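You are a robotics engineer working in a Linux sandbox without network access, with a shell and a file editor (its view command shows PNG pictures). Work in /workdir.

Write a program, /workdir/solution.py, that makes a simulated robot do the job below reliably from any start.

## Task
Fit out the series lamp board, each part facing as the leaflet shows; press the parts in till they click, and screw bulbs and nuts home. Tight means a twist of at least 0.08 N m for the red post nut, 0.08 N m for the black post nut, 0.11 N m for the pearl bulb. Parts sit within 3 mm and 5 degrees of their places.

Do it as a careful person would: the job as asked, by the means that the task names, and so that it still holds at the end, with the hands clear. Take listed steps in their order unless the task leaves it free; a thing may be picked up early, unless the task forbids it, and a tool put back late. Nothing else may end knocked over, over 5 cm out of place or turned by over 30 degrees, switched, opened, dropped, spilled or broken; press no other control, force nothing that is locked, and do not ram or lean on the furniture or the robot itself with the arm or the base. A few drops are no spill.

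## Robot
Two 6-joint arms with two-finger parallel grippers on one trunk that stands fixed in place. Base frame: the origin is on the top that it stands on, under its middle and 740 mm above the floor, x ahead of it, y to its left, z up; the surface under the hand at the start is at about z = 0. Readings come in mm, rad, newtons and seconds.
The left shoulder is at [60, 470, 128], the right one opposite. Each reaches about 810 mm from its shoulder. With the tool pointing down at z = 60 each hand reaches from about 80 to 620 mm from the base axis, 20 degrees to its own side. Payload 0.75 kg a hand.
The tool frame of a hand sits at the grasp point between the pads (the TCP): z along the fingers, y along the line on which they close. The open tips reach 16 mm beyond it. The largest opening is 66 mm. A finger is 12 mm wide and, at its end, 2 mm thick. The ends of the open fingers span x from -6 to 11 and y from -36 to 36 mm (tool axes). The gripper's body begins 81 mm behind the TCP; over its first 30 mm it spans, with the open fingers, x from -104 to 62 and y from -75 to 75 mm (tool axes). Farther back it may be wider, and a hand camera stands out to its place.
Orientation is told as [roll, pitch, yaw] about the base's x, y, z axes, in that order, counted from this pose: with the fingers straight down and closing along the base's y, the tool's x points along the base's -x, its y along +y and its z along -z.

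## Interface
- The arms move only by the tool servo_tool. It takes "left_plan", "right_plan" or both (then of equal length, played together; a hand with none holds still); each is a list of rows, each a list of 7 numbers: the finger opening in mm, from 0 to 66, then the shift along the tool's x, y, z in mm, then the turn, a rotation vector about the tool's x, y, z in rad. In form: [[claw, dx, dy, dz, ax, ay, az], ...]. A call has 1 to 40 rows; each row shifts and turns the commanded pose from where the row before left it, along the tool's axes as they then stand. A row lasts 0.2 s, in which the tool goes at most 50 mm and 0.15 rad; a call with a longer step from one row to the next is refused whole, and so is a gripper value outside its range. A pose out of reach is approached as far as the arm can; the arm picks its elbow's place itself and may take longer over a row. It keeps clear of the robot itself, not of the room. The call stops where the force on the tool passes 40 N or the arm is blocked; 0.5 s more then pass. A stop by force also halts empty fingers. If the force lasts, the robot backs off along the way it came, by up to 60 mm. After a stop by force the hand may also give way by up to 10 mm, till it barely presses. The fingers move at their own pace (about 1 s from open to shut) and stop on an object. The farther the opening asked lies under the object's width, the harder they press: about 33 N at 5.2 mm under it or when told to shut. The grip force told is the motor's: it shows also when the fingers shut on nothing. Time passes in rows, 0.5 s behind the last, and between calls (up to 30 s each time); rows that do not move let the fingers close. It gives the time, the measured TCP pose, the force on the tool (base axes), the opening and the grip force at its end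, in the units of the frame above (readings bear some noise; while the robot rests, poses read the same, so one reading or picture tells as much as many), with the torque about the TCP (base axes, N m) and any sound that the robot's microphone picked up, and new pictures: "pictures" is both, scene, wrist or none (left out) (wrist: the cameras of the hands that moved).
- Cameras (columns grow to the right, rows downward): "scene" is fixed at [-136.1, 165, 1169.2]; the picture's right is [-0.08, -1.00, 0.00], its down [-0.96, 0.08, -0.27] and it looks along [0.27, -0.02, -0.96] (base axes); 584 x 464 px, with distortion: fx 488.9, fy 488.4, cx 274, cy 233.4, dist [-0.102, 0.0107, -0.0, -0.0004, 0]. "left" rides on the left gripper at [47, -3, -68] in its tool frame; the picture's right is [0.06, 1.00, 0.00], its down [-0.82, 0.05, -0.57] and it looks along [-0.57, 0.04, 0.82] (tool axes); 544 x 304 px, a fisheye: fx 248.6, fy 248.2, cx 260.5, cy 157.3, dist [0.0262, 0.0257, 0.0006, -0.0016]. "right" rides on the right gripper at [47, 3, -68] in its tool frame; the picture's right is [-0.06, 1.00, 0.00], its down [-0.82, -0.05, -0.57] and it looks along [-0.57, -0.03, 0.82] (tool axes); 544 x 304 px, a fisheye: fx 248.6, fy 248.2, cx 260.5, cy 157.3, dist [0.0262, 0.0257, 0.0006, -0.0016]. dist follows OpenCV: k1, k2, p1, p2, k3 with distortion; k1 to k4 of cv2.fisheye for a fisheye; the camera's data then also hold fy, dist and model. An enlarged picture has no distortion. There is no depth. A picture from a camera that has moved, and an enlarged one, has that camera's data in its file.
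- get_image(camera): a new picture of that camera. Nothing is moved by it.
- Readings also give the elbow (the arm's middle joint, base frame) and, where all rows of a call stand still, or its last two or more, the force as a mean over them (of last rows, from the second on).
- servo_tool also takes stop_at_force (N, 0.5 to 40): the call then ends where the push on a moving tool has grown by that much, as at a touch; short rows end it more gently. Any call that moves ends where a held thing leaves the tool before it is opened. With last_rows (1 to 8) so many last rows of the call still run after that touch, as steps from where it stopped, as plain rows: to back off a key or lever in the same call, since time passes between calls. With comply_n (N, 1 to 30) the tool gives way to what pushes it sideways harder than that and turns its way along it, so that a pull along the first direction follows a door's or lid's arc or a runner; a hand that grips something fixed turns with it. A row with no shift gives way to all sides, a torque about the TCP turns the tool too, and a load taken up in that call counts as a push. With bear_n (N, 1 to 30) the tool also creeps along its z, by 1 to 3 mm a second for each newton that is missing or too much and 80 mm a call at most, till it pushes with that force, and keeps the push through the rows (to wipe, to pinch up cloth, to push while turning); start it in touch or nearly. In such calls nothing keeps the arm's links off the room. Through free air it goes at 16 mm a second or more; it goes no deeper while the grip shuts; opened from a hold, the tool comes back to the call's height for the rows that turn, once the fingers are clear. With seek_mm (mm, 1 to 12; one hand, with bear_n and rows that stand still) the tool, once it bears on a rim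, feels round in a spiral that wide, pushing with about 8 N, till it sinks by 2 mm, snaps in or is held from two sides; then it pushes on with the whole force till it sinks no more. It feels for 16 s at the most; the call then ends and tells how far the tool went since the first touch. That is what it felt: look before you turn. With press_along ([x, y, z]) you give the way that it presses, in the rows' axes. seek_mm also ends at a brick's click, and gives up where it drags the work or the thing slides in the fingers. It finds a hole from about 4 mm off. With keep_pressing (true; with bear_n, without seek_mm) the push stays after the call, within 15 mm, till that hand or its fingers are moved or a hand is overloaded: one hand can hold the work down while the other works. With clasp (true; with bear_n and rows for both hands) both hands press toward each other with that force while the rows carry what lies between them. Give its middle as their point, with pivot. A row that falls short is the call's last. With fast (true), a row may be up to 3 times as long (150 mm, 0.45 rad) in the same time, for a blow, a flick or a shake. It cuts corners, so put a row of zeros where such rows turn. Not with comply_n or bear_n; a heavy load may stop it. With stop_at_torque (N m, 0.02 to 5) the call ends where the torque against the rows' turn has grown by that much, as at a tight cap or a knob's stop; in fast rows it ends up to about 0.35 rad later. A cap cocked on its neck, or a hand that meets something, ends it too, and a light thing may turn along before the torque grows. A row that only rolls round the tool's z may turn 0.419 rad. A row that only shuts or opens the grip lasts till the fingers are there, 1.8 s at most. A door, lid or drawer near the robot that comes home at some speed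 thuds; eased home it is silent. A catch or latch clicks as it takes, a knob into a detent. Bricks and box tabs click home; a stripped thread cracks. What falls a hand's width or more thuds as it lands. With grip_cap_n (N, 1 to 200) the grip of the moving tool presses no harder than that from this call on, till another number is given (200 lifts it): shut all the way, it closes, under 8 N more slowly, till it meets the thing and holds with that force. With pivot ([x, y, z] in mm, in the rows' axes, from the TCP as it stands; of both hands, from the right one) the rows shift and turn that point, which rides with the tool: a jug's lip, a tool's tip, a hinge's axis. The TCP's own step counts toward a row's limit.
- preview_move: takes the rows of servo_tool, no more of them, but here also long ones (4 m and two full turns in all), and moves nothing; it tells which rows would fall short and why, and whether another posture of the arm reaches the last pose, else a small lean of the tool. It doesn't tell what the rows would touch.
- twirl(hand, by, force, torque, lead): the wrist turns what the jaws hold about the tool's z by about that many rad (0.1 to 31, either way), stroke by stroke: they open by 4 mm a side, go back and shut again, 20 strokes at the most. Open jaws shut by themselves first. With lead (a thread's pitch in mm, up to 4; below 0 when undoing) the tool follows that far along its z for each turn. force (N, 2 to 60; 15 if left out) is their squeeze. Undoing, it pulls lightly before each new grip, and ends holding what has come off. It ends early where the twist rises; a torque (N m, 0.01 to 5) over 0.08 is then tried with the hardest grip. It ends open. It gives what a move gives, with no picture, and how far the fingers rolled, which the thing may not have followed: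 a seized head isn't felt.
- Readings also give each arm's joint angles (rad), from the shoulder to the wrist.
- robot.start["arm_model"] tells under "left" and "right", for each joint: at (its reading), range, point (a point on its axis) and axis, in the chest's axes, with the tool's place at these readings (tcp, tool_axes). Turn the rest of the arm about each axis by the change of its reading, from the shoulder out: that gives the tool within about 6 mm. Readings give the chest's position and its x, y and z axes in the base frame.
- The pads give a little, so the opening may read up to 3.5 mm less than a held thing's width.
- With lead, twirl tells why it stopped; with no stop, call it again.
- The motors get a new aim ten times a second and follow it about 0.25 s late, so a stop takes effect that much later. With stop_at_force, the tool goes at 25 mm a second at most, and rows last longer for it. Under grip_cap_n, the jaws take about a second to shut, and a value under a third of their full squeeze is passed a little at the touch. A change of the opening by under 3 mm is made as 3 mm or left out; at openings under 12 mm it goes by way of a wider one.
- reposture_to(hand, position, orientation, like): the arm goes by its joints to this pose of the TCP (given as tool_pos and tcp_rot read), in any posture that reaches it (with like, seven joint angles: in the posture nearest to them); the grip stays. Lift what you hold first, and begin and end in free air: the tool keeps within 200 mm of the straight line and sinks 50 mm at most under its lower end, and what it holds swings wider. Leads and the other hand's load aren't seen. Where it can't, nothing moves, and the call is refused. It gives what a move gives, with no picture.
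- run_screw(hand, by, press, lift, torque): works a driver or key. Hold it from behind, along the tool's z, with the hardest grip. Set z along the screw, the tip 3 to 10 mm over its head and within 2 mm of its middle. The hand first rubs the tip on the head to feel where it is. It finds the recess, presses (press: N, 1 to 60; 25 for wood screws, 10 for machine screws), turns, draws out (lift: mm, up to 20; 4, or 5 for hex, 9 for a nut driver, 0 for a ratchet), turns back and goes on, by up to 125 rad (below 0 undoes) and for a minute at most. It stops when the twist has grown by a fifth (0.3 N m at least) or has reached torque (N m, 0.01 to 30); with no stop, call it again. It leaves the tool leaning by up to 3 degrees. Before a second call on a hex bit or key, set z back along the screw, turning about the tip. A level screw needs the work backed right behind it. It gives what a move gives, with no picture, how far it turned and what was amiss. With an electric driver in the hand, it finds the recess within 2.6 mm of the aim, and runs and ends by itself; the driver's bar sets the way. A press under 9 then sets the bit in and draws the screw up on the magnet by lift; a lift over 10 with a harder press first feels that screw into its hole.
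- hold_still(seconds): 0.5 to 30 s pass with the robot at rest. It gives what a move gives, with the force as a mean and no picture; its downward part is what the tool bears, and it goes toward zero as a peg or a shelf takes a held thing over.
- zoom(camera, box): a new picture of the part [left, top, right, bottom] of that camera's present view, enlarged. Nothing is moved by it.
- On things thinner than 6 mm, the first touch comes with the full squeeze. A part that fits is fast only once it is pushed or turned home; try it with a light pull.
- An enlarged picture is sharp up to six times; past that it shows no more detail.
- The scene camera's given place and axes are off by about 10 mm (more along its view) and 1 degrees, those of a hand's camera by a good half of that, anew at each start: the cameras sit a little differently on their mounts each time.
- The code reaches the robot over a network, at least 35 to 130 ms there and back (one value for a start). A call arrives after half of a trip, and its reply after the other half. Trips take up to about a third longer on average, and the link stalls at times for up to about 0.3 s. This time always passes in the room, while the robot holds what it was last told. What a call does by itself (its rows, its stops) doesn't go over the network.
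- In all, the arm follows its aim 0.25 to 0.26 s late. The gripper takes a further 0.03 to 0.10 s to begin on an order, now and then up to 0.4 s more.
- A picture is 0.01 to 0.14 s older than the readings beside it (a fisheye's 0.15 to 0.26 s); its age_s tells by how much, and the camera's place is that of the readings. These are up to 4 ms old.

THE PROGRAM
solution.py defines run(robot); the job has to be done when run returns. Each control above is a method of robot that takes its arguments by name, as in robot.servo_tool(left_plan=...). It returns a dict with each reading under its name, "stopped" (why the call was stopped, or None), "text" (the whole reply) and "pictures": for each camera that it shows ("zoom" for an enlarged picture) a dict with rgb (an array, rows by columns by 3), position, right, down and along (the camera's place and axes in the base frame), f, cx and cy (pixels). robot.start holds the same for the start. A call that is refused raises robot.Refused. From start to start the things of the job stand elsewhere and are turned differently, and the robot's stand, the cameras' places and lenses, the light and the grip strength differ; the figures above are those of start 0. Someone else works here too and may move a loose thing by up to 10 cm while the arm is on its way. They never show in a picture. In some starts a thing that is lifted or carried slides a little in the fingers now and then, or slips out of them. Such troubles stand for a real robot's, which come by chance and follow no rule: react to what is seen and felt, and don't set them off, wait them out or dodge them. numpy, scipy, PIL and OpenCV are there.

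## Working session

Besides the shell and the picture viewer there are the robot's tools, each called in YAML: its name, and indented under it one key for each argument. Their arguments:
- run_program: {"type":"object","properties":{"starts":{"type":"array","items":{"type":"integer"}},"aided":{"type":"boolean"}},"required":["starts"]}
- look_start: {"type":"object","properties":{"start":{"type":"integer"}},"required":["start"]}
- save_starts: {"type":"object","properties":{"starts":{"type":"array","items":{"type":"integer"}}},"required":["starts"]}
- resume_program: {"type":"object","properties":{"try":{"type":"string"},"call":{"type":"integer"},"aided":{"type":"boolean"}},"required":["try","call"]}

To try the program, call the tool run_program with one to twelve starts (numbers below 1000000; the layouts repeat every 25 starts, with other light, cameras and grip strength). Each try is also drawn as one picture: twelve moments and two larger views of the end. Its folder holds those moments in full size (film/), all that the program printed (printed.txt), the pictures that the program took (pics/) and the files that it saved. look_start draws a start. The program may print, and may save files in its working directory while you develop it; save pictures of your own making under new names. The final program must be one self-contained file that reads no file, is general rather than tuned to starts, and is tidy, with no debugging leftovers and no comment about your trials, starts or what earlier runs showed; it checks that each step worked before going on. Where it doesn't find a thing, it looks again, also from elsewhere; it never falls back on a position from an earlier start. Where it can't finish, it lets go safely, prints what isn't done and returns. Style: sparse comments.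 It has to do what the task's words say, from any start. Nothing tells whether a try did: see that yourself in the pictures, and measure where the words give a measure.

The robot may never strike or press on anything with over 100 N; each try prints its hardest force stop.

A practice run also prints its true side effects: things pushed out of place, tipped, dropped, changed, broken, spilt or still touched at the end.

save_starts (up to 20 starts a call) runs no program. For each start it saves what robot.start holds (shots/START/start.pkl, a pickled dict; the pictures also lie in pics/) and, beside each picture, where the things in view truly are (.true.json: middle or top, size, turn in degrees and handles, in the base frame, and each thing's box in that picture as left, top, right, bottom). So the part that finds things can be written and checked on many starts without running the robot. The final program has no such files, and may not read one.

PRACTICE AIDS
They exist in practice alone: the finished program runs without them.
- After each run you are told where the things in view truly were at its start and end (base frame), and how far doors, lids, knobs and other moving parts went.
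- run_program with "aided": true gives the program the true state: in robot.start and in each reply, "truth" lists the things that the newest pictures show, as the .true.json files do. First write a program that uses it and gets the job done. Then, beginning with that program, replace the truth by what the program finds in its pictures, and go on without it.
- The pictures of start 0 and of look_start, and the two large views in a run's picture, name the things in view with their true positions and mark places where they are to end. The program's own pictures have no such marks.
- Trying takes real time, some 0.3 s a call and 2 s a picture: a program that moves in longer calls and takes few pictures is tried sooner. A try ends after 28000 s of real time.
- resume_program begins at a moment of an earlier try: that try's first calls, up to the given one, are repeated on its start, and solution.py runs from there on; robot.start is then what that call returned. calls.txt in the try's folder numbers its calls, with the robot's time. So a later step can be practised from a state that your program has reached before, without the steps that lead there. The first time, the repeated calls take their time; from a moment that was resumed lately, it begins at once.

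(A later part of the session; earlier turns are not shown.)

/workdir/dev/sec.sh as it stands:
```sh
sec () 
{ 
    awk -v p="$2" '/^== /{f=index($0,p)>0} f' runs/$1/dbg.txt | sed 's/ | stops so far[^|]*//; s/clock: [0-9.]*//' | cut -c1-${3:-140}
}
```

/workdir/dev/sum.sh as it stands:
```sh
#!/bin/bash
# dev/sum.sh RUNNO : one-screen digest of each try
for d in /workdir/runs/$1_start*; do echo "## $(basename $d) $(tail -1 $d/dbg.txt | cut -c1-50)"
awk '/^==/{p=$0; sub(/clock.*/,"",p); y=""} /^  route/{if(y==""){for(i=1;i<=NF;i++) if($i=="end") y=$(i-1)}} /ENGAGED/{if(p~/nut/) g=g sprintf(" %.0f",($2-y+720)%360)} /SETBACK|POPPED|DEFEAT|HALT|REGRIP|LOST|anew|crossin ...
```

View /workdir/pics/m.png

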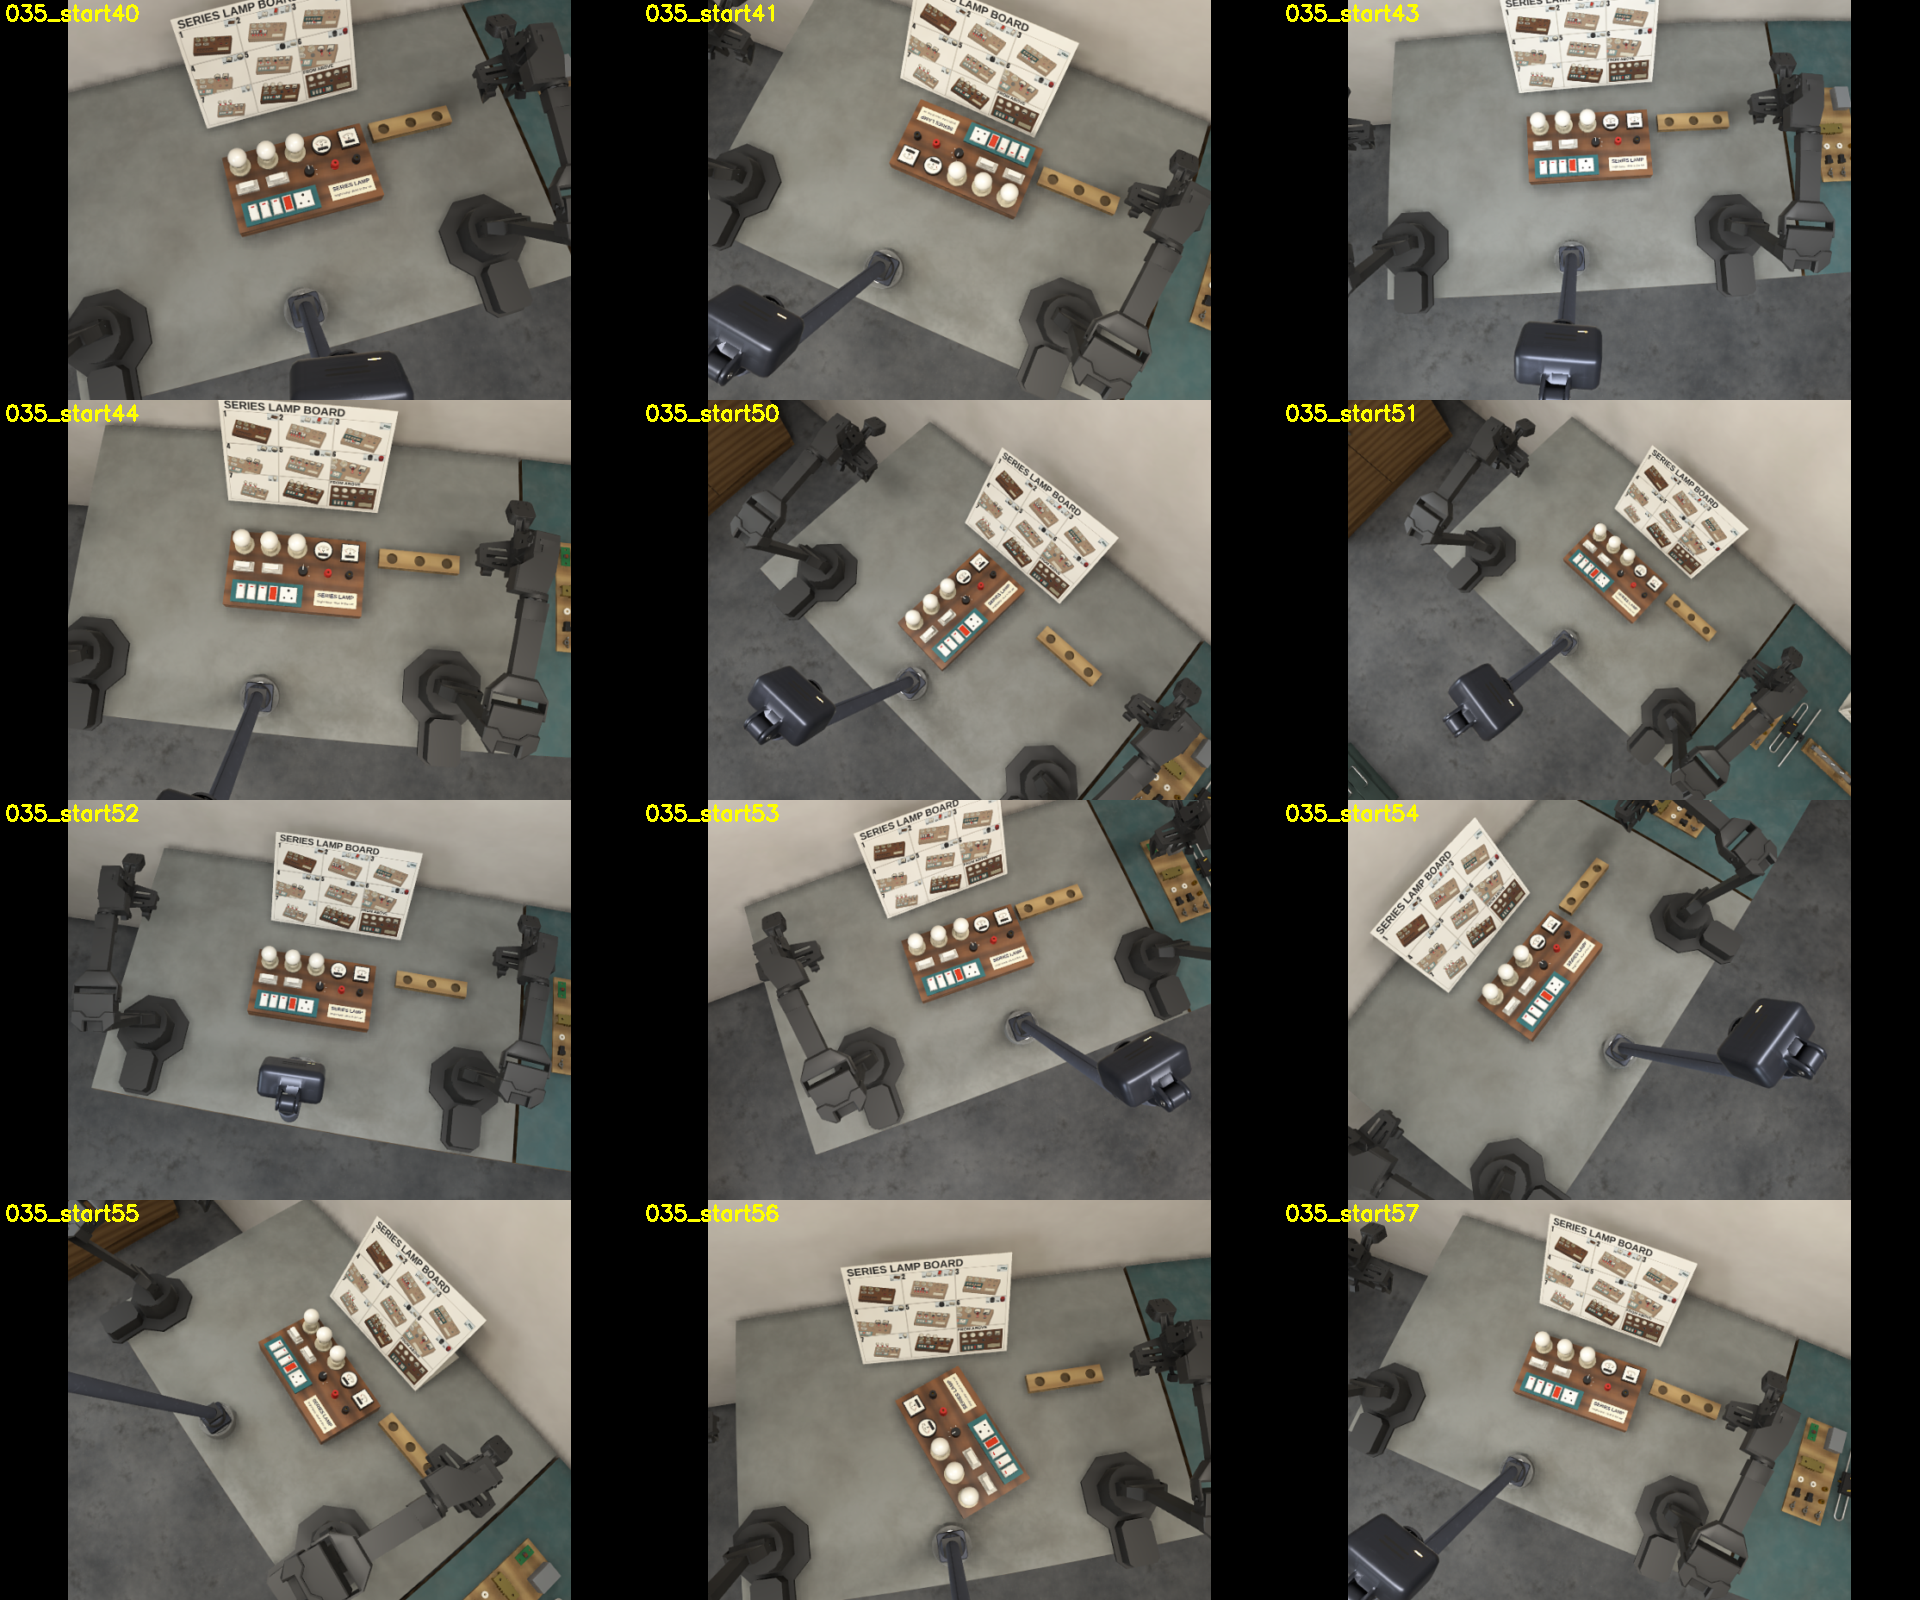

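run_program:
  starts: [58,59,60,66,67,69,75,76,77,78,80,81]

```text
start 58: the program ran to its end; ended at 1225 s after 696 calls; force stops 0; side effects: none; picture: runs/036_start58/film.png
truly, at the start (base frame, mm): series lamp board middle [196.0, 53.0, 38.0], turned -93.0 degrees; switch module middle [464.0, 265.0, 14.0], turned 0.0 degrees; switch module middle [229.0, 271.0, 14.0], turned 99.0 degrees; switch module middle [244.0, 434.0, 14.0], turned 114.0 degrees; pilot lamp module middle [40.0, 314.0, 13.0], turned -159.0 degrees; three-pin module middle [459.0, 145.0, 12.0], turned -48.0 degrees; cover plate middle [377.0, 386.0, 5.0], turned -82.0 degrees; round voltmeter middle [424.0, 18.0, 13.0], turned 153.0 degrees; square ammeter middle [168.0, -359.0, 13.0], turned -93.0 degrees; fuse carrier middle [370.0, 124.0, 15.0], turned -73.0 degrees; fuse carrier middle [199.0, 364.0, 15.0], turned -123.0 degrees; pointer knob middle [219.0, -427.0, 9.0], turned 20.0 degrees; red post nut middle [200.0, -171.0, 9.0], turned -80.0 degrees; black post nut middle [326.0, -278.0, 9.0], turned -125.0 degrees; pearl bulb middle [368.0, -97.0, 38.0], turned -104.0 degrees; pearl bulb middle [504.0, -354.0, 38.0], turned -75.0 degrees
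truly, at the end (base frame, mm): series lamp board middle [196.0, 52.0, 38.0], turned -94.0 degrees; switch module middle [143.0, 191.0, 51.0], turned -94.0 degrees; switch module middle [139.0, 135.0, 51.0], turned -94.0 degrees; switch module middle [141.0, 163.0, 51.0], turned -94.0 degrees; pilot lamp module middle [138.0, 107.0, 50.0], turned 86.0 degrees; three-pin module middle [135.0, 68.0, 49.0], turned -94.0 degrees; cover plate middle [138.0, 124.0, 53.0], turned -94.0 degrees; round voltmeter middle [254.0, -20.0, 49.0], turned -94.0 degrees; square ammeter middle [249.0, -90.0, 49.0], turned -94.0 degrees; fuse carrier middle [209.0, 187.0, 66.0], turned -93.0 degrees; fuse carrier middle [204.0, 112.0, 66.0], turned -94.0 degrees; pointer knob middle [198.0, 32.0, 57.0], turned -94.0 degrees; red post nut middle [194.0, -33.0, 62.0], turned 61.0 degrees; black post nut middle [190.0, -88.0, 62.0], turned -95.0 degrees; pearl bulb middle [268.0, 188.0, 94.0], turned 81.0 degrees; pearl bulb middle [259.0, 48.0, 94.0], turned 160.0 degrees
setbacks 0
real 1897 in calls 1839

start 59: the program ran to its end; ended at 1242 s after 707 calls; force stops 0; side effects: none; picture: runs/036_start59/film.png
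truly, at the start (base frame, mm): series lamp board middle [333.0, -45.0, 38.0], turned -86.0 degrees; switch module middle [190.0, 215.0, 14.0], turned 88.0 degrees; switch module middle [190.0, 443.0, 14.0], turned 93.0 degrees; switch module middle [124.0, 69.0, 14.0], turned 146.0 degrees; pilot lamp module middle [168.0, 284.0, 13.0], turned 90.0 degrees; three-pin module middle [538.0, 213.0, 12.0], turned -4.0 degrees; cover plate middle [391.0, 272.0, 5.0], turned -89.0 degrees; round voltmeter middle [158.0, -29.0, 13.0], turned 138.0 degrees; square ammeter middle [226.0, -355.0, 13.0], turned 132.0 degrees; fuse carrier middle [279.0, 239.0, 15.0], turned -153.0 degrees; fuse carrier middle [176.0, 336.0, 15.0], turned 156.0 degrees; pointer knob middle [70.0, -102.0, 9.0], turned -164.0 degrees; red post nut middle [290.0, -344.0, 9.0], turned 174.0 degrees; black post nut middle [488.0, -166.0, 9.0], turned 152.0 degrees; pearl bulb middle [342.0, -311.0, 38.0], turned 9.0 degrees; pearl bulb middle [490.0, -321.0, 38.0], turned 71.0 degrees
truly, at the end (base frame, mm): series lamp board middle [333.0, -45.0, 38.0], turned -86.0 degrees; switch module middle [264.0, 58.0, 51.0], turned -86.0 degrees; switch module middle [266.0, 30.0, 51.0], turned -86.0 degrees; switch module middle [262.0, 86.0, 51.0], turned -87.0 degrees; pilot lamp module middle [268.0, 2.0, 50.0], turned 93.0 degrees; three-pin module middle [270.0, -36.0, 49.0], turned -86.0 degrees; cover plate middle [267.0, 19.0, 53.0], turned -87.0 degrees; round voltmeter middle [400.0, -109.0, 49.0], turned -87.0 degrees; square ammeter middle [404.0, -179.0, 49.0], turned -86.0 degrees; fuse carrier middle [329.0, 90.0, 66.0], turned -86.0 degrees; fuse carrier middle [333.0, 15.0, 66.0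], turned 94.0 degrees; pointer knob middle [338.0, -64.0, 57.0], turned -86.0 degrees; red post nut middle [342.0, -129.0, 62.0], turned -177.0 degrees; black post nut middle [346.0, -184.0, 62.0], turned 117.0 degrees; pearl bulb middle [396.0, -41.0, 94.0], turned -160.0 degrees; pearl bulb middle [387.0, 99.0, 94.0], turned -30.0 degrees
setbacks 1
real 1884 in calls 1816

start 60: the program ran to its end; ended at 1456 s after 820 calls; force stops 1, the hardest at 40 N; side effects: none; picture: runs/036_start60/film.png
truly, at the start (base frame, mm): series lamp board middle [368.0, 53.0, 38.0], turned 90.0 degrees; switch module middle [213.0, 66.0, 14.0], turned 25.0 degrees; switch module middle [32.0, 297.0, 14.0], turned -156.0 degrees; switch module middle [293.0, 457.0, 14.0], turned -140.0 degrees; pilot lamp module middle [217.0, 325.0, 13.0], turned -59.0 degrees; three-pin module middle [398.0, 477.0, 12.0], turned -135.0 degrees; cover plate middle [470.0, 352.0, 5.0], turned -12.0 degrees; round voltmeter middle [467.0, -198.0, 13.0], turned -12.0 degrees; square ammeter middle [198.0, -89.0, 13.0], turned 7.0 degrees; fuse carrier middle [45.0, 176.0, 15.0], turned 12.0 degrees; fuse carrier middle [222.0, 202.0, 15.0], turned -20.0 degrees; pointer knob middle [482.0, -305.0, 9.0], turned -60.0 degrees; red post nut middle [183.0, -388.0, 9.0], turned 160.0 degrees; black post nut middle [52.0, -136.0, 9.0], turned 116.0 degrees; pearl bulb middle [581.0, -300.0, 38.0], turned -57.0 degrees; pearl bulb middle [241.0, -336.0, 38.0], turned -78.0 degrees
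truly, at the end (base frame, mm): series lamp board middle [370.0, 51.0, 38.0], turned 90.0 degrees; switch module middle [432.0, -84.0, 51.0], turned 90.0 degrees; switch module middle [432.0, -56.0, 51.0], turned 90.0 degrees; switch module middle [432.0, -28.0, 51.0], turned 90.0 degrees; pilot lamp module middle [432.0, 0.0, 50.0], turned -90.0 degrees; three-pin module middle [432.0, 39.0, 49.0], turned 90.0 degrees; cover plate middle [432.0, -17.0, 53.0], turned 90.0 degrees; round voltmeter middle [307.0, 119.0, 49.0], turned 90.0 degrees; square ammeter middle [307.0, 189.0, 49.0], turned 90.0 degrees; fuse carrier middle [366.0, -9.0, 66.0], turned 91.0 degrees; fuse carrier middle [366.0, -84.0, 66.0], turned -90.0 degrees; pointer knob middle [366.0, 71.0, 57.0], turned 90.0 degrees; red post nut middle [366.0, 136.0, 62.0], turned -98.0 degrees; black post nut middle [366.0, 191.0, 62.0], turned 164.0 degrees; pearl bulb middle [307.0, 51.0, 94.0], turned -169.0 degrees; pearl bulb middle [307.0, -19.0, 94.0], turned 106.0 degrees
setbacks 4
real 2258 in calls 2184

start 66: the program ran to its end; ended at 1721 s after 890 calls; force stops 0; side effects: none; picture: runs/036_start66/film.png
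truly, at the start (base frame, mm): series lamp board middle [359.0, -80.0, 38.0], turned 90.0 degrees; switch module middle [190.0, 461.0, 14.0], turned 17.0 degrees; switch module middle [215.0, -110.0, 14.0], turned 64.0 degrees; switch module middle [180.0, 105.0, 14.0], turned -173.0 degrees; pilot lamp module middle [146.0, 343.0, 13.0], turned -89.0 degrees; three-pin module middle [277.0, 338.0, 12.0], turned 49.0 degrees; cover plate middle [494.0, 321.0, 5.0], turned 50.0 degrees; round voltmeter middle [74.0, -112.0, 13.0], turned -83.0 degrees; square ammeter middle [140.0, -193.0, 13.0], turned 96.0 degrees; fuse carrier middle [259.0, 219.0, 15.0], turned -22.0 degrees; fuse carrier middle [159.0, 37.0, 15.0], turned 138.0 degrees; pointer knob middle [163.0, -288.0, 9.0], turned -98.0 degrees; red post nut middle [305.0, -407.0, 9.0], turned -22.0 degrees; black post nut middle [213.0, -450.0, 9.0], turned -49.0 degrees; pearl bulb middle [530.0, -297.0, 38.0], turned -81.0 degrees; pearl bulb middle [465.0, -541.0, 38.0], turned 49.0 degrees
truly, at the end (base frame, mm): series lamp board middle [358.0, -81.0, 38.0], turned 90.0 degrees; switch module middle [420.0, -159.0, 51.0], turned 90.0 degrees; switch module middle [421.0, -216.0, 51.0], turned 90.0 degrees; switch module middle [421.0, -188.0, 51.0], turned 90.0 degrees; pilot lamp module middle [420.0, -132.0, 50.0], turned 90.0 degrees; three-pin module middle [420.0, -93.0, 49.0], turned 90.0 degrees; cover plate middle [420.0, -149.0, 53.0], turned 90.0 degrees; round voltmeter middle [295.0, -13.0, 49.0], turned 90.0 degrees; square ammeter middle [295.0, 57.0, 49.0], turned 90.0 degrees; fuse carrier middle [354.0, -141.0, 66.0], turned -89.0 degrees; fuse carrier middle [354.0, -215.0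, 66.0], turned 90.0 degrees; pointer knob middle [354.0, -61.0, 57.0], turned 90.0 degrees; red post nut middle [354.0, 4.0, 62.0], turned 25.0 degrees; black post nut middle [354.0, 59.0, 62.0], turned 22.0 degrees; pearl bulb middle [295.0, -221.0, 94.0], turned 47.0 degrees; pearl bulb middle [295.0, -151.0, 94.0], turned -74.0 degrees
setbacks 1
real 2372 in calls 2241

start 67: the program ran to its end; ended at 1363 s after 787 calls; force stops 0; side effects: none; picture: runs/036_start67/film.png
truly, at the start (base frame, mm): series lamp board middle [368.0, 116.0, 38.0], turned -94.0 degrees; switch module middle [176.0, 163.0, 14.0], turned -71.0 degrees; switch module middle [222.0, 521.0, 14.0], turned 166.0 degrees; switch module middle [72.0, 343.0, 14.0], turned -9.0 degrees; pilot lamp module middle [220.0, 367.0, 13.0], turned -163.0 degrees; three-pin module middle [52.0, 194.0, 12.0], turned -31.0 degrees; cover plate middle [345.0, 492.0, 5.0], turned 110.0 degrees; round voltmeter middle [309.0, -189.0, 13.0], turned -24.0 degrees; square ammeter middle [89.0, -340.0, 13.0], turned 8.0 degrees; fuse carrier middle [333.0, 341.0, 15.0], turned -177.0 degrees; fuse carrier middle [212.0, 433.0, 15.0], turned 19.0 degrees; pointer knob middle [224.0, -265.0, 9.0], turned -147.0 degrees; red post nut middle [161.0, -30.0, 9.0], turned 53.0 degrees; black post nut middle [82.0, 18.0, 9.0], turned 119.0 degrees; pearl bulb middle [516.0, -289.0, 38.0], turned -88.0 degrees; pearl bulb middle [275.0, -391.0, 38.0], turned 137.0 degrees
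truly, at the end (base frame, mm): series lamp board middle [369.0, 119.0, 38.0], turned -94.0 degrees; switch module middle [317.0, 259.0, 51.0], turned -94.0 degrees; switch module middle [315.0, 231.0, 51.0], turned -95.0 degrees; switch module middle [313.0, 203.0, 51.0], turned -94.0 degrees; pilot lamp module middle [311.0, 175.0, 50.0], turned 86.0 degrees; three-pin module middle [308.0, 136.0, 49.0], turned -94.0 degrees; cover plate middle [312.0, 192.0, 53.0], turned -94.0 degrees; round voltmeter middle [427.0, 47.0, 49.0], turned -94.0 degrees; square ammeter middle [421.0, -23.0, 49.0], turned -94.0 degrees; fuse carrier middle [383.0, 253.0, 66.0], turned -94.0 degrees; fuse carrier middle [377.0, 178.0, 66.0], turned 86.0 degrees; pointer knob middle [371.0, 99.0, 57.0], turned -94.0 degrees; red post nut middle [367.0, 34.0, 62.0], turned 82.0 degrees; black post nut middle [362.0, -21.0, 62.0], turned 177.0 degrees; pearl bulb middle [442.0, 254.0, 94.0], turned -170.0 degrees; pearl bulb middle [437.0, 184.0, 94.0], turned 58.0 degrees
setbacks 1
real 2154 in calls 2081

start 69: the program ran to its end; ended at 2026 s after 882 calls; force stops 2, the hardest at 46 N; side effects: none; picture: runs/036_start69/film.png
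truly, at the start (base frame, mm): series lamp board middle [325.0, -60.0, 38.0], turned -90.0 degrees; switch module middle [154.0, -104.0, 14.0], turned 63.0 degrees; switch module middle [220.0, 174.0, 14.0], turned 22.0 degrees; switch module middle [87.0, 13.0, 14.0], turned 144.0 degrees; pilot lamp module middle [81.0, 348.0, 13.0], turned -159.0 degrees; three-pin module middle [188.0, 340.0, 12.0], turned -145.0 degrees; cover plate middle [454.0, 275.0, 5.0], turned -52.0 degrees; round voltmeter middle [67.0, -95.0, 13.0], turned -105.0 degrees; square ammeter middle [279.0, -453.0, 13.0], turned 110.0 degrees; fuse carrier middle [170.0, 21.0, 15.0], turned -119.0 degrees; fuse carrier middle [474.0, -21.0, 15.0], turned -139.0 degrees; pointer knob middle [147.0, -381.0, 9.0], turned -93.0 degrees; red post nut middle [201.0, -340.0, 9.0], turned 117.0 degrees; black post nut middle [309.0, -292.0, 9.0], turned 0.0 degrees; pearl bulb middle [226.0, -558.0, 38.0], turned 152.0 degrees; pearl bulb middle [310.0, -349.0, 38.0], turned 127.0 degrees
truly, at the end (base frame, mm): series lamp board middle [326.0, -60.0, 38.0], turned -90.0 degrees; switch module middle [265.0, 47.0, 51.0], turned -90.0 degrees; switch module middle [265.0, 75.0, 51.0], turned -90.0 degrees; switch module middle [265.0, 19.0, 51.0], turned -90.0 degrees; pilot lamp module middle [265.0, -9.0, 50.0], turned -90.0 degrees; three-pin module middle [265.0, -48.0, 49.0], turned -90.0 degrees; cover plate middle [265.0, 8.0, 53.0], turned -90.0 degrees; round voltmeter middle [389.0, -128.0, 49.0], turned -90.0 degrees; square ammeter middle [389.0, -198.0, 49.0], turned -90.0 degrees; fuse carrier middle [331.0, 75.0, 66.0], turned -90.0 degrees; fuse carrier middle [331.0, 0.0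, 66.0], turned -90.0 degrees; pointer knob middle [330.0, -80.0, 57.0], turned -90.0 degrees; red post nut middle [330.0, -145.0, 62.0], turned 127.0 degrees; black post nut middle [330.0, -200.0, 62.0], turned 116.0 degrees; pearl bulb middle [390.0, 80.0, 94.0], turned 115.0 degrees; pearl bulb middle [389.0, -60.0, 94.0], turned -42.0 degrees
setbacks 4
real 2912 in calls 2718

start 75: the program ran to its end; ended at 604 s after 324 calls; force stops 0; side effects: none; picture: runs/036_start75/film.png
truly, at the start (base frame, mm): series lamp board middle [276.0, 49.0, 38.0], turned -2.0 degrees; switch module middle [308.0, 330.0, 14.0], turned -95.0 degrees; switch module middle [22.0, 316.0, 14.0], turned 147.0 degrees; switch module middle [44.0, 167.0, 14.0], turned 16.0 degrees; pilot lamp module middle [303.0, 230.0, 13.0], turned 47.0 degrees; three-pin module middle [307.0, 432.0, 12.0], turned -89.0 degrees; cover plate middle [458.0, 435.0, 5.0], turned -104.0 degrees; round voltmeter middle [475.0, -248.0, 13.0], turned -60.0 degrees; square ammeter middle [202.0, -280.0, 13.0], turned -36.0 degrees; fuse carrier middle [99.0, 347.0, 15.0], turned 135.0 degrees; fuse carrier middle [202.0, 397.0, 15.0], turned 58.0 degrees; pointer knob middle [206.0, -181.0, 9.0], turned 6.0 degrees; red post nut middle [352.0, -120.0, 9.0], turned 134.0 degrees; black post nut middle [271.0, -342.0, 9.0], turned 145.0 degrees; pearl bulb middle [513.0, -329.0, 38.0], turned -24.0 degrees; pearl bulb middle [303.0, -204.0, 38.0], turned 133.0 degrees
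truly, at the end (base frame, mm): series lamp board middle [276.0, 49.0, 38.0], turned -2.0 degrees; switch module middle [167.0, -10.0, 51.0], turned -2.0 degrees; switch module middle [195.0, -10.0, 52.0], turned -2.0 degrees; switch module middle [139.0, -9.0, 51.0], turned -2.0 degrees; pilot lamp module middle [223.0, -12.0, 50.0], turned -2.0 degrees; three-pin module middle [262.0, -13.0, 49.0], turned -2.0 degrees; cover plate middle [359.0, 99.0, 67.0], turned -35.0 degrees; round voltmeter middle [475.0, -248.0, 13.0], turned -60.0 degrees; square ammeter middle [202.0, -280.0, 13.0], turned -36.0 degrees; fuse carrier middle [99.0, 347.0, 15.0], turned 135.0 degrees; fuse carrier middle [202.0, 397.0, 15.0], turned 58.0 degrees; pointer knob middle [206.0, -181.0, 9.0], turned 6.0 degrees; red post nut middle [352.0, -120.0, 9.0], turned 134.0 degrees; black post nut middle [271.0, -342.0, 9.0], turned 145.0 degrees; pearl bulb middle [513.0, -329.0, 38.0], turned -24.0 degrees; pearl bulb middle [303.0, -204.0, 38.0], turned 133.0 degrees
aborted
setbacks 12
real 911 in calls 788

start 76: the program ran to its end; ended at 1367 s after 743 calls; force stops 0; side effects: none; picture: runs/036_start76/film.png
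truly, at the start (base frame, mm): series lamp board middle [325.0, 42.0, 38.0], turned -90.0 degrees; switch module middle [300.0, 389.0, 14.0], turned -89.0 degrees; switch module middle [276.0, 297.0, 14.0], turned 89.0 degrees; switch module middle [183.0, 358.0, 14.0], turned -112.0 degrees; pilot lamp module middle [82.0, 334.0, 13.0], turned -86.0 degrees; three-pin module middle [127.0, 231.0, 12.0], turned -60.0 degrees; cover plate middle [522.0, 293.0, 5.0], turned 8.0 degrees; round voltmeter middle [130.0, -43.0, 13.0], turned 179.0 degrees; square ammeter middle [244.0, -268.0, 13.0], turned -112.0 degrees; fuse carrier middle [477.0, 127.0, 15.0], turned 148.0 degrees; fuse carrier middle [355.0, 324.0, 15.0], turned -112.0 degrees; pointer knob middle [101.0, -109.0, 9.0], turned -142.0 degrees; red post nut middle [48.0, -308.0, 9.0], turned 87.0 degrees; black post nut middle [225.0, -391.0, 9.0], turned -167.0 degrees; pearl bulb middle [251.0, -454.0, 38.0], turned -163.0 degrees; pearl bulb middle [319.0, -219.0, 38.0], turned -65.0 degrees
truly, at the end (base frame, mm): series lamp board middle [326.0, 45.0, 38.0], turned -91.0 degrees; switch module middle [265.0, 180.0, 51.0], turned -91.0 degrees; switch module middle [265.0, 152.0, 51.0], turned -91.0 degrees; switch module middle [265.0, 124.0, 51.0], turned -91.0 degrees; pilot lamp module middle [264.0, 96.0, 50.0], turned -91.0 degrees; three-pin module middle [264.0, 57.0, 49.0], turned -91.0 degrees; cover plate middle [265.0, 113.0, 53.0], turned -91.0 degrees; round voltmeter middle [388.0, -24.0, 49.0], turned -90.0 degrees; square ammeter middle [388.0, -94.0, 49.0], turned -91.0 degrees; fuse carrier middle [331.0, 104.0, 66.0], turned -91.0 degrees; fuse carrier middle [331.0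, 179.0, 66.0], turned -91.0 degrees; pointer knob middle [330.0, 25.0, 57.0], turned -97.0 degrees; red post nut middle [329.0, -40.0, 62.0], turned 46.0 degrees; black post nut middle [329.0, -95.0, 62.0], turned -76.0 degrees; pearl bulb middle [390.0, 184.0, 94.0], turned 129.0 degrees; pearl bulb middle [390.0, 114.0, 94.0], turned -153.0 degrees
setbacks 1
real 2010 in calls 1931

start 77: the program ran to its end; ended at 1121 s after 649 calls; force stops 0; side effects: none; picture: runs/036_start77/film.png
truly, at the start (base frame, mm): series lamp board middle [257.0, 16.0, 38.0], turned -89.0 degrees; switch module middle [58.0, 165.0, 14.0], turned 66.0 degrees; switch module middle [145.0, 263.0, 14.0], turned 79.0 degrees; switch module middle [221.0, 478.0, 14.0], turned 68.0 degrees; pilot lamp module middle [242.0, 273.0, 13.0], turned -165.0 degrees; three-pin module middle [336.0, 421.0, 12.0], turned -80.0 degrees; cover plate middle [459.0, 312.0, 5.0], turned 108.0 degrees; round voltmeter middle [418.0, -157.0, 13.0], turned -56.0 degrees; square ammeter middle [85.0, -157.0, 13.0], turned -136.0 degrees; fuse carrier middle [39.0, 242.0, 15.0], turned 70.0 degrees; fuse carrier middle [199.0, 342.0, 15.0], turned -82.0 degrees; pointer knob middle [206.0, -464.0, 9.0], turned 176.0 degrees; red post nut middle [110.0, -58.0, 9.0], turned 98.0 degrees; black post nut middle [489.0, -293.0, 9.0], turned 14.0 degrees; pearl bulb middle [199.0, -293.0, 38.0], turned 65.0 degrees; pearl bulb middle [51.0, -320.0, 38.0], turned -91.0 degrees
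truly, at the end (base frame, mm): series lamp board middle [258.0, 17.0, 38.0], turned -90.0 degrees; switch module middle [196.0, 124.0, 51.0], turned -90.0 degrees; switch module middle [195.0, 152.0, 51.0], turned -90.0 degrees; switch module middle [196.0, 96.0, 51.0], turned -90.0 degrees; pilot lamp module middle [196.0, 68.0, 50.0], turned 90.0 degrees; three-pin module middle [196.0, 29.0, 49.0], turned -90.0 degrees; cover plate middle [196.0, 85.0, 53.0], turned -90.0 degrees; round voltmeter middle [321.0, -51.0, 49.0], turned -90.0 degrees; square ammeter middle [321.0, -121.0, 49.0], turned -90.0 degrees; fuse carrier middle [262.0, 77.0, 66.0], turned 90.0 degrees; fuse carrier middle [262.0, 152.0, 66.0], turned -90.0 degrees; pointer knob middle [262.0, -3.0, 57.0], turned -89.0 degrees; red post nut middle [262.0, -68.0, 62.0], turned -24.0 degrees; black post nut middle [262.0, -123.0, 62.0], turned -171.0 degrees; pearl bulb middle [321.0, 17.0, 94.0], turned -102.0 degrees; pearl bulb middle [321.0, 87.0, 94.0], turned 15.0 degrees
setbacks 0
real 1724 in calls 1646

start 78: the program ran to its end; ended at 1147 s after 631 calls; force stops 0; side effects: none; picture: runs/036_start78/film.png
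truly, at the start (base frame, mm): series lamp board middle [271.0, 71.0, 38.0], turned -90.0 degrees; switch module middle [333.0, 572.0, 14.0], turned 132.0 degrees; switch module middle [363.0, 322.0, 14.0], turned -17.0 degrees; switch module middle [118.0, 73.0, 14.0], turned -119.0 degrees; pilot lamp module middle [249.0, 500.0, 13.0], turned 6.0 degrees; three-pin module middle [288.0, 366.0, 12.0], turned -55.0 degrees; cover plate middle [431.0, 474.0, 5.0], turned 8.0 degrees; round voltmeter middle [81.0, -292.0, 13.0], turned 9.0 degrees; square ammeter middle [183.0, -248.0, 13.0], turned -120.0 degrees; fuse carrier middle [17.0, 245.0, 15.0], turned 122.0 degrees; fuse carrier middle [143.0, 339.0, 15.0], turned 130.0 degrees; pointer knob middle [269.0, -243.0, 9.0], turned 79.0 degrees; red post nut middle [416.0, 0.0, 9.0], turned 154.0 degrees; black post nut middle [107.0, -29.0, 9.0], turned -150.0 degrees; pearl bulb middle [429.0, 73.0, 38.0], turned -121.0 degrees; pearl bulb middle [202.0, -152.0, 38.0], turned -105.0 degrees
truly, at the end (base frame, mm): series lamp board middle [272.0, 72.0, 38.0], turned -92.0 degrees; switch module middle [213.0, 181.0, 51.0], turned -92.0 degrees; switch module middle [212.0, 153.0, 51.0], turned -92.0 degrees; pilot lamp module middle [211.0, 125.0, 50.0], turned -92.0 degrees; three-pin module middle [210.0, 86.0, 49.0], turned -92.0 degrees; cover plate middle [212.0, 142.0, 53.0], turned -92.0 degrees; round voltmeter middle [332.0, 2.0, 49.0], turned -92.0 degrees; square ammeter middle [330.0, -68.0, 49.0], turned -92.0 degrees; fuse carrier middle [280.0, 206.0, 66.0], turned -92.0 degrees; fuse carrier middle [277.0, 131.0, 66.0], turned 89.0 degrees; pointer knob middle [275.0, 52.0, 57.0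], turned -92.0 degrees; red post nut middle [273.0, -13.0, 62.0], turned 51.0 degrees; black post nut middle [271.0, -68.0, 62.0], turned 147.0 degrees; pearl bulb middle [337.0, 140.0, 94.0], turned 56.0 degrees; pearl bulb middle [335.0, 70.0, 94.0], turned 113.0 degrees; pearl bulb middle [339.0, 210.0, 94.0], turned 54.0 degrees
setbacks 0
real 1735 in calls 1655

start 80: the program ran to its end; ended at 1152 s after 688 calls; force stops 0; side effects: none; picture: runs/036_start80/film.png
truly, at the start (base frame, mm): series lamp board middle [313.0, -53.0, 38.0], turned -95.0 degrees; switch module middle [109.0, 131.0, 14.0], turned -129.0 degrees; switch module middle [219.0, 188.0, 14.0], turned -80.0 degrees; switch module middle [481.0, 90.0, 14.0], turned 117.0 degrees; pilot lamp module middle [136.0, 344.0, 13.0], turned -68.0 degrees; three-pin module middle [532.0, 283.0, 12.0], turned -124.0 degrees; cover plate middle [402.0, 268.0, 5.0], turned -86.0 degrees; round voltmeter middle [472.0, -315.0, 13.0], turned 11.0 degrees; square ammeter middle [298.0, -363.0, 13.0], turned -31.0 degrees; fuse carrier middle [228.0, 231.0, 15.0], turned 8.0 degrees; fuse carrier middle [129.0, -1.0, 15.0], turned -83.0 degrees; pointer knob middle [92.0, -258.0, 9.0], turned 145.0 degrees; red post nut middle [59.0, -318.0, 9.0], turned 108.0 degrees; black post nut middle [293.0, -294.0, 9.0], turned -70.0 degrees; pearl bulb middle [477.0, -211.0, 38.0], turned -142.0 degrees; pearl bulb middle [294.0, -457.0, 38.0], turned 15.0 degrees
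truly, at the end (base frame, mm): series lamp board middle [313.0, -54.0, 38.0], turned -96.0 degrees; switch module middle [262.0, 59.0, 51.0], turned -96.0 degrees; switch module middle [265.0, 87.0, 51.0], turned -96.0 degrees; switch module middle [259.0, 31.0, 51.0], turned -96.0 degrees; pilot lamp module middle [256.0, 3.0, 50.0], turned -96.0 degrees; three-pin module middle [252.0, -36.0, 49.0], turned -96.0 degrees; cover plate middle [258.0, 20.0, 53.0], turned -96.0 degrees; round voltmeter middle [369.0, -128.0, 49.0], turned -96.0 degrees; square ammeter middle [362.0, -197.0, 49.0], turned -96.0 degrees; fuse carrier middle [330.0, 80.0, 66.0], turned 84.0 degrees; fuse carrier middle [323.0, 5.0, 66.0], turned -96.0 degrees; pointer knob middle [315.0, -74.0, 57.0], turned -95.0 degrees; red post nut middle [308.0, -139.0, 62.0], turned 82.0 degrees; black post nut middle [303.0, -194.0, 62.0], turned -55.0 degrees; pearl bulb middle [375.0, -60.0, 94.0], turned 59.0 degrees; pearl bulb middle [382.0, 9.0, 94.0], turned -91.0 degrees
setbacks 2
real 1832 in calls 1760

start 81: the program ran to its end; ended at 2731 s after 1112 calls; force stops 0; side effects: none; picture: runs/036_start81/film.png
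truly, at the start (base frame, mm): series lamp board middle [264.0, -66.0, 38.0], turned 22.0 degrees; switch module middle [224.0, 313.0, 14.0], turned -174.0 degrees; switch module middle [36.0, 234.0, 14.0], turned 111.0 degrees; switch module middle [289.0, 169.0, 14.0], turned 28.0 degrees; pilot lamp module middle [219.0, 244.0, 13.0], turned -94.0 degrees; three-pin module middle [423.0, 199.0, 12.0], turned -84.0 degrees; cover plate middle [405.0, 346.0, 5.0], turned 91.0 degrees; round voltmeter middle [295.0, -497.0, 13.0], turned -152.0 degrees; square ammeter middle [249.0, -393.0, 13.0], turned 39.0 degrees; fuse carrier middle [558.0, 258.0, 15.0], turned 51.0 degrees; fuse carrier middle [193.0, 133.0, 15.0], turned -41.0 degrees; pointer knob middle [456.0, -513.0, 9.0], turned -103.0 degrees; red post nut middle [620.0, -347.0, 9.0], turned 0.0 degrees; black post nut middle [169.0, -398.0, 9.0], turned 46.0 degrees; pearl bulb middle [491.0, -348.0, 38.0], turned -10.0 degrees; pearl bulb middle [297.0, -290.0, 38.0], turned 21.0 degrees
truly, at the end (base frame, mm): series lamp board middle [262.0, -70.0, 38.0], turned 22.0 degrees; switch module middle [186.0, -167.0, 51.0], turned 22.0 degrees; switch module middle [212.0, -157.0, 51.0], turned 22.0 degrees; switch module middle [160.0, -178.0, 51.0], turned 22.0 degrees; pilot lamp module middle [238.0, -146.0, 50.0], turned -158.0 degrees; three-pin module middle [274.0, -132.0, 49.0], turned 22.0 degrees; cover plate middle [222.0, -153.0, 53.0], turned 22.0 degrees; round voltmeter middle [302.0, 14.0, 49.0], turned 21.0 degrees; square ammeter middle [366.0, 40.0, 49.0], turned 22.0 degrees; fuse carrier middle [205.0, -89.0, 66.0], turned 22.0 degrees; fuse carrier middle [135.0, -117.0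, 66.0], turned 21.0 degrees; pointer knob middle [279.0, -59.0, 57.0], turned 22.0 degrees; red post nut middle [340.0, -35.0, 62.0], turned 54.0 degrees; black post nut middle [391.0, -14.0, 62.0], turned 84.0 degrees; pearl bulb middle [109.0, -64.0, 94.0], turned -97.0 degrees; pearl bulb middle [239.0, -12.0, 94.0], turned -152.0 degrees
setbacks 2
real 3536 in calls 3245
```

```bash
cd /workdir; dev/sum.sh 036 | cut -c1-170 | grep -v "^ *snug\|nut turn"; . dev/sec.sh; sec 036_start76 "knob" 170
```

```text
## 036_start58 == end call 696 clock 1224.80
 1 ammeter (138, 63) call 238 : REGRIP 46.80
 1 bulb (-70, 63) call 498 : REGRIP 38.80
 1 snug | .04 .07 .10 .10 .15 .12 .14 .19 .23 | .15 .14 .13 .13 .08 -.03 | .24 .36 | .25 .48 | .32
## 036_start59 == end call 707 clock 1241.60
 1 pilot lamp module (-51, -62) call 133 : REGRIP 38.80
 1 cover plate (-68, -62) call 224 : HALT clock: 392.0 | stopped in row 7 (left hand): the held thing left the tool; the commanded pose is no
 1 cover plate (-68, -62) call 224 : SETBACK stopped in row 7 (left hand): the held thing left the tool; the commanded pose is now the measured o
 1 cover plate (-68, -62) call 224 : LOST at [404.19 277.43 95.04] 233
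 1 snug | .10 .16 .11 .08 .10 .06 .07 .11 .16 .24 | .12 .10 .11 .08 .12 .11 .14 .16 .26 | .33 | .28 | .36
## 036_start60 == end call 820 clock 1455.50
 2 switch module (-107, -62) call 64 : SETBACK it needs another grasp 
 1 switch module (-79, -62) call 122 : REGRIP 38.70
 1 pilot lamp module (-51, -62) call 160 : SETBACK it doesn't go in 
 1 ammeter (138, 63) call 298 : SETBACK it doesn't go in 
 1 ammeter (138, 63) call 298 : REGRIP 46.90
 1 red nut (85, 4) call 470 : REGRIP 15.70
 1 snug | .24 .28 | .27 .38 | .18 .23 .15 .21 .32 | .17 .19 .21 .20 .20 .57 | .18 .22 .29
## 036_start66 == end call 890 clock 1720.50
 1 cover plate (-68, -62) call 356 : HALT clock: 778.9 | stopped in row 6 (left hand): the held thing left the tool; the commanded pose is no
 1 cover plate (-68, -62) call 356 : SETBACK stopped in row 6 (left hand): the held thing left the tool; the commanded pose is now the measured o
 1 cover plate (-68, -62) call 356 : LOST at [494.66 342.55 94.52] 367
 1 fuse carrier (-135, 4) call 518 : REGRIP 35.00
 1 snug | .23 .40 | .23 .31 | .24 .61 | .26 .57 | .24 .47
## 036_start67 == end call 787 clock 1362.50
 1 voltmeter (68, 63) call 210 : HALT clock: 401.9 | stopped in row 7 (left hand): the held thing left the tool; the commanded pose is no
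 1 voltmeter (68, 63) call 210 : SETBACK stopped in row 7 (left hand): the held thing left the tool; the commanded pose is now the measured o
 1 voltmeter (68, 63) call 210 : LOST at [184.39 39.14 98.41] 242
 1 voltmeter (68, 63) call 210 : REGRIP 49.60
 1 snug | .12 .10 .16 .05 .13 .15 .18 .25 | .29 | .36 | .36 | .35
## 036_start69 == end call 882 clock 2026.20
 1 switch module (-79, -62) call 199 : SETBACK it has been moved 
 1 switch module (-79, -62) call 199 : SETBACK it isn't where it was 
 1 knob (20, 4) call 457 : HALT clock: 1228.3 | stops so far: 1, the hardest at 40 N | stopped in row 5 (right hand): the force on 
 1 knob (20, 4) call 457 : SETBACK stopped in row 5 (right hand): the force on the tool passed its limit at 40 N (the readings are from
 1 knob (20, 4) call 457 : HALT clock: 1246.2 | stops so far: 2, the hardest at 46 N | stopped in row 5 (right hand): the force on 
 1 knob (20, 4) call 457 : SETBACK stopped in row 5 (right hand): the force on the tool passed its limit at 46 N (the readings are from
 1 snug | -.00 .03 .11 .04 .05 .14 .17 .09 .18 .17 .22 | .22 .24 | .30 | .33 | .16 .21 .23
## 036_start75   SETBACK there is no way to bring it to its place
 1 cover plate (-68, -62) call 177 : HALT clock: 347.7 | stopped in row 34 (left hand): the held thing left the tool; the commanded pose is n
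 1 cover plate (-68, -62) call 177 : SETBACK stopped in row 34 (left hand): the held thing left the tool; the commanded pose is now the measured 
 1 cover plate (-68, -62) call 177 : LOST at [362.13 115.69 96.12] 185
11 cover plate (-68, -62) call 177 : SETBACK there is no way to bring it to its place 
 1 snug
## 036_start76 == end call 743 clock 1367.00
 1 cover plate (-68, -62) call 216 : SETBACK it needs another grasp 
 1 knob (20, 4) call 302 : POPPED
 1 knob (20, 4) call 302 : REGRIP 24.80
 1 snug | .15 .11 .10 .07 .14 .14 .14 .16 .25 | .20 .27 | .31 | .28 | .26 .42
## 036_start77 == end call 649 clock 1121.00
 1 cover plate (-68, -62) call 173 : POPPED
 1 snug | .10 .07 .12 .08 .15 .18 .24 | .08 .09 .09 .13 .10 .15 .08 .14 .15 .22 | .33 | .18 .20 .20 .57 | .28 .76
## 036_start78 == end call 631 clock 1146.80
 1 snug | .11 .12 .10 .08 .11 .08 .14 .16 .22 | .13 .11 .15 .16 .15 .12 .16 .20 | .30 | .16 .16 .18 .30 | .31
## 036_start80 == end call 688 clock 1152.50
 1 switch module (-79, -62) call 87 : REGRIP 38.80
 1 voltmeter (68, 63) call 202 : SETBACK it has been moved 
 1 voltmeter (68, 63) call 202 : SETBACK it isn't where it was 
 1 snug | .05 .04 .03 .05 .02 .03 .02 .02 .11 .04 .13 .09 .09 .11 .21 .27 | .07 .09 .13 .12 .10 .15 .15 .10 .09 .13 .14 .12 .18 .18 | .35 | .16 .28 | .33
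## 036_start81 == end call 1112 clock 2730.80
 1 switch module (-135, -62) call 170 : SETBACK it has been moved 
 1 switch module (-135, -62) call 170 : SETBACK it isn't where it was 
 1 snug | .11 .12 .18 .14 .18 .21 | .26 .27 | .34 | .15 .18 .17 .17 .30 | .32
== knob (20, 4) call 302 clock 568.40
  route right fit [292.75  16.91] 11.82 lean 0 w 26 d 4 at [  67.11 -118.93] -141.80 end tilt 0.00 0.00
    part 80 0.79 0.79 [-1.45  0.34 -0.53 -0.34  0.1   1.2 ]
    near 82 0.69 [-0.13  0.06  0.04 -0.27 -0.02 -0.03]
      settled 0 [ 0.08  0.42 -0.17]
    grip 24.80 26 32.90
    held 83 0.76 0.76 [-0.28  0.26 -1.73 -0.34 -0.44  0.16]
    board 84 0.67 508 [-0.6   1.1  -0.08 -0.33 -0.25 -0.01]
        lower [ 0.78 -0.51 -9.65] False
        lower [-0.56 -1.01 -9.48] False
        lower [-0.6   0.08 -5.48] False
        lower [-0.5   0.08 -5.48] False
        lower [-0.33 -0.13 -2.8 ] False
        lower [0.53 0.37 3.49] False
      settled 1 [ 0.27 -0.42 -1.39]
    offered [-0.41 -0.28 62.39  0.59  0.62  0.28]
        lower [  0.48  -0.65 -11.28] False
        lower [-0.03  0.08 -7.78] False
        lower [-0.17 -0.07 -7.3 ] True
        lower [-0.21 -0.06 -7.37] False
      at [-0.06  0.21 57.37  0.42  0.47  0.02]
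      bear 8 [-1.1, -3.0, 6.9] 
      at [-1.51  1.18 57.52  0.72  0.91 -0.03]
      bear 8 [-5.0, -8.0, -0.9]  | the right tool went since the first touch: [-3.2, -2.0, -9.7] | stopped in row 8 (right hand): it sank and bears again, or is held from
      at [ 0.56 -1.88 47.74  0.26  0.53 -1.  ]
    held 85 0.73 0.73 [ 0.09 -0.07 -0.77 -0.4  -0.05 -0.14]
      at [-0.57 -0.25 48.84 -0.07  0.3  -0.92]
      bear 24 [2.6, 2.5, 28.5] 
      at [ 0.48 -1.81 47.47  0.34  1.05 -0.93]
    held 86 0.73 0.73 [ 0.02  0.03 -0.09 -0.04  0.07  0.06]
      at [-0.27 -0.52 47.8   0.35  1.   -0.93]
      HEARD snap 626.90
      bear 30 [1.5, 1.3, 36.0]  | heard: snap
      at [ 0.53 -1.89 47.85  0.89  2.01 -0.94]
      HEARD pop 627.70
      POPPED
    held 87 0.70 0.70 [-0.7  -0.14 -0.65 -1.06  0.55  2.72]
      at [-0.08 -0.43 48.94  0.5   0.8  -3.65]
      settled 1 [-0.56 -0.07  0.65]
      REGRIP 24.80
      HEARD snap 637.80
      bear 30 [-3.1, -4.3, 33.8]  | heard: snap
      at [-0.32 -2.88 45.53  0.05  0.99 -0.3 ]
```

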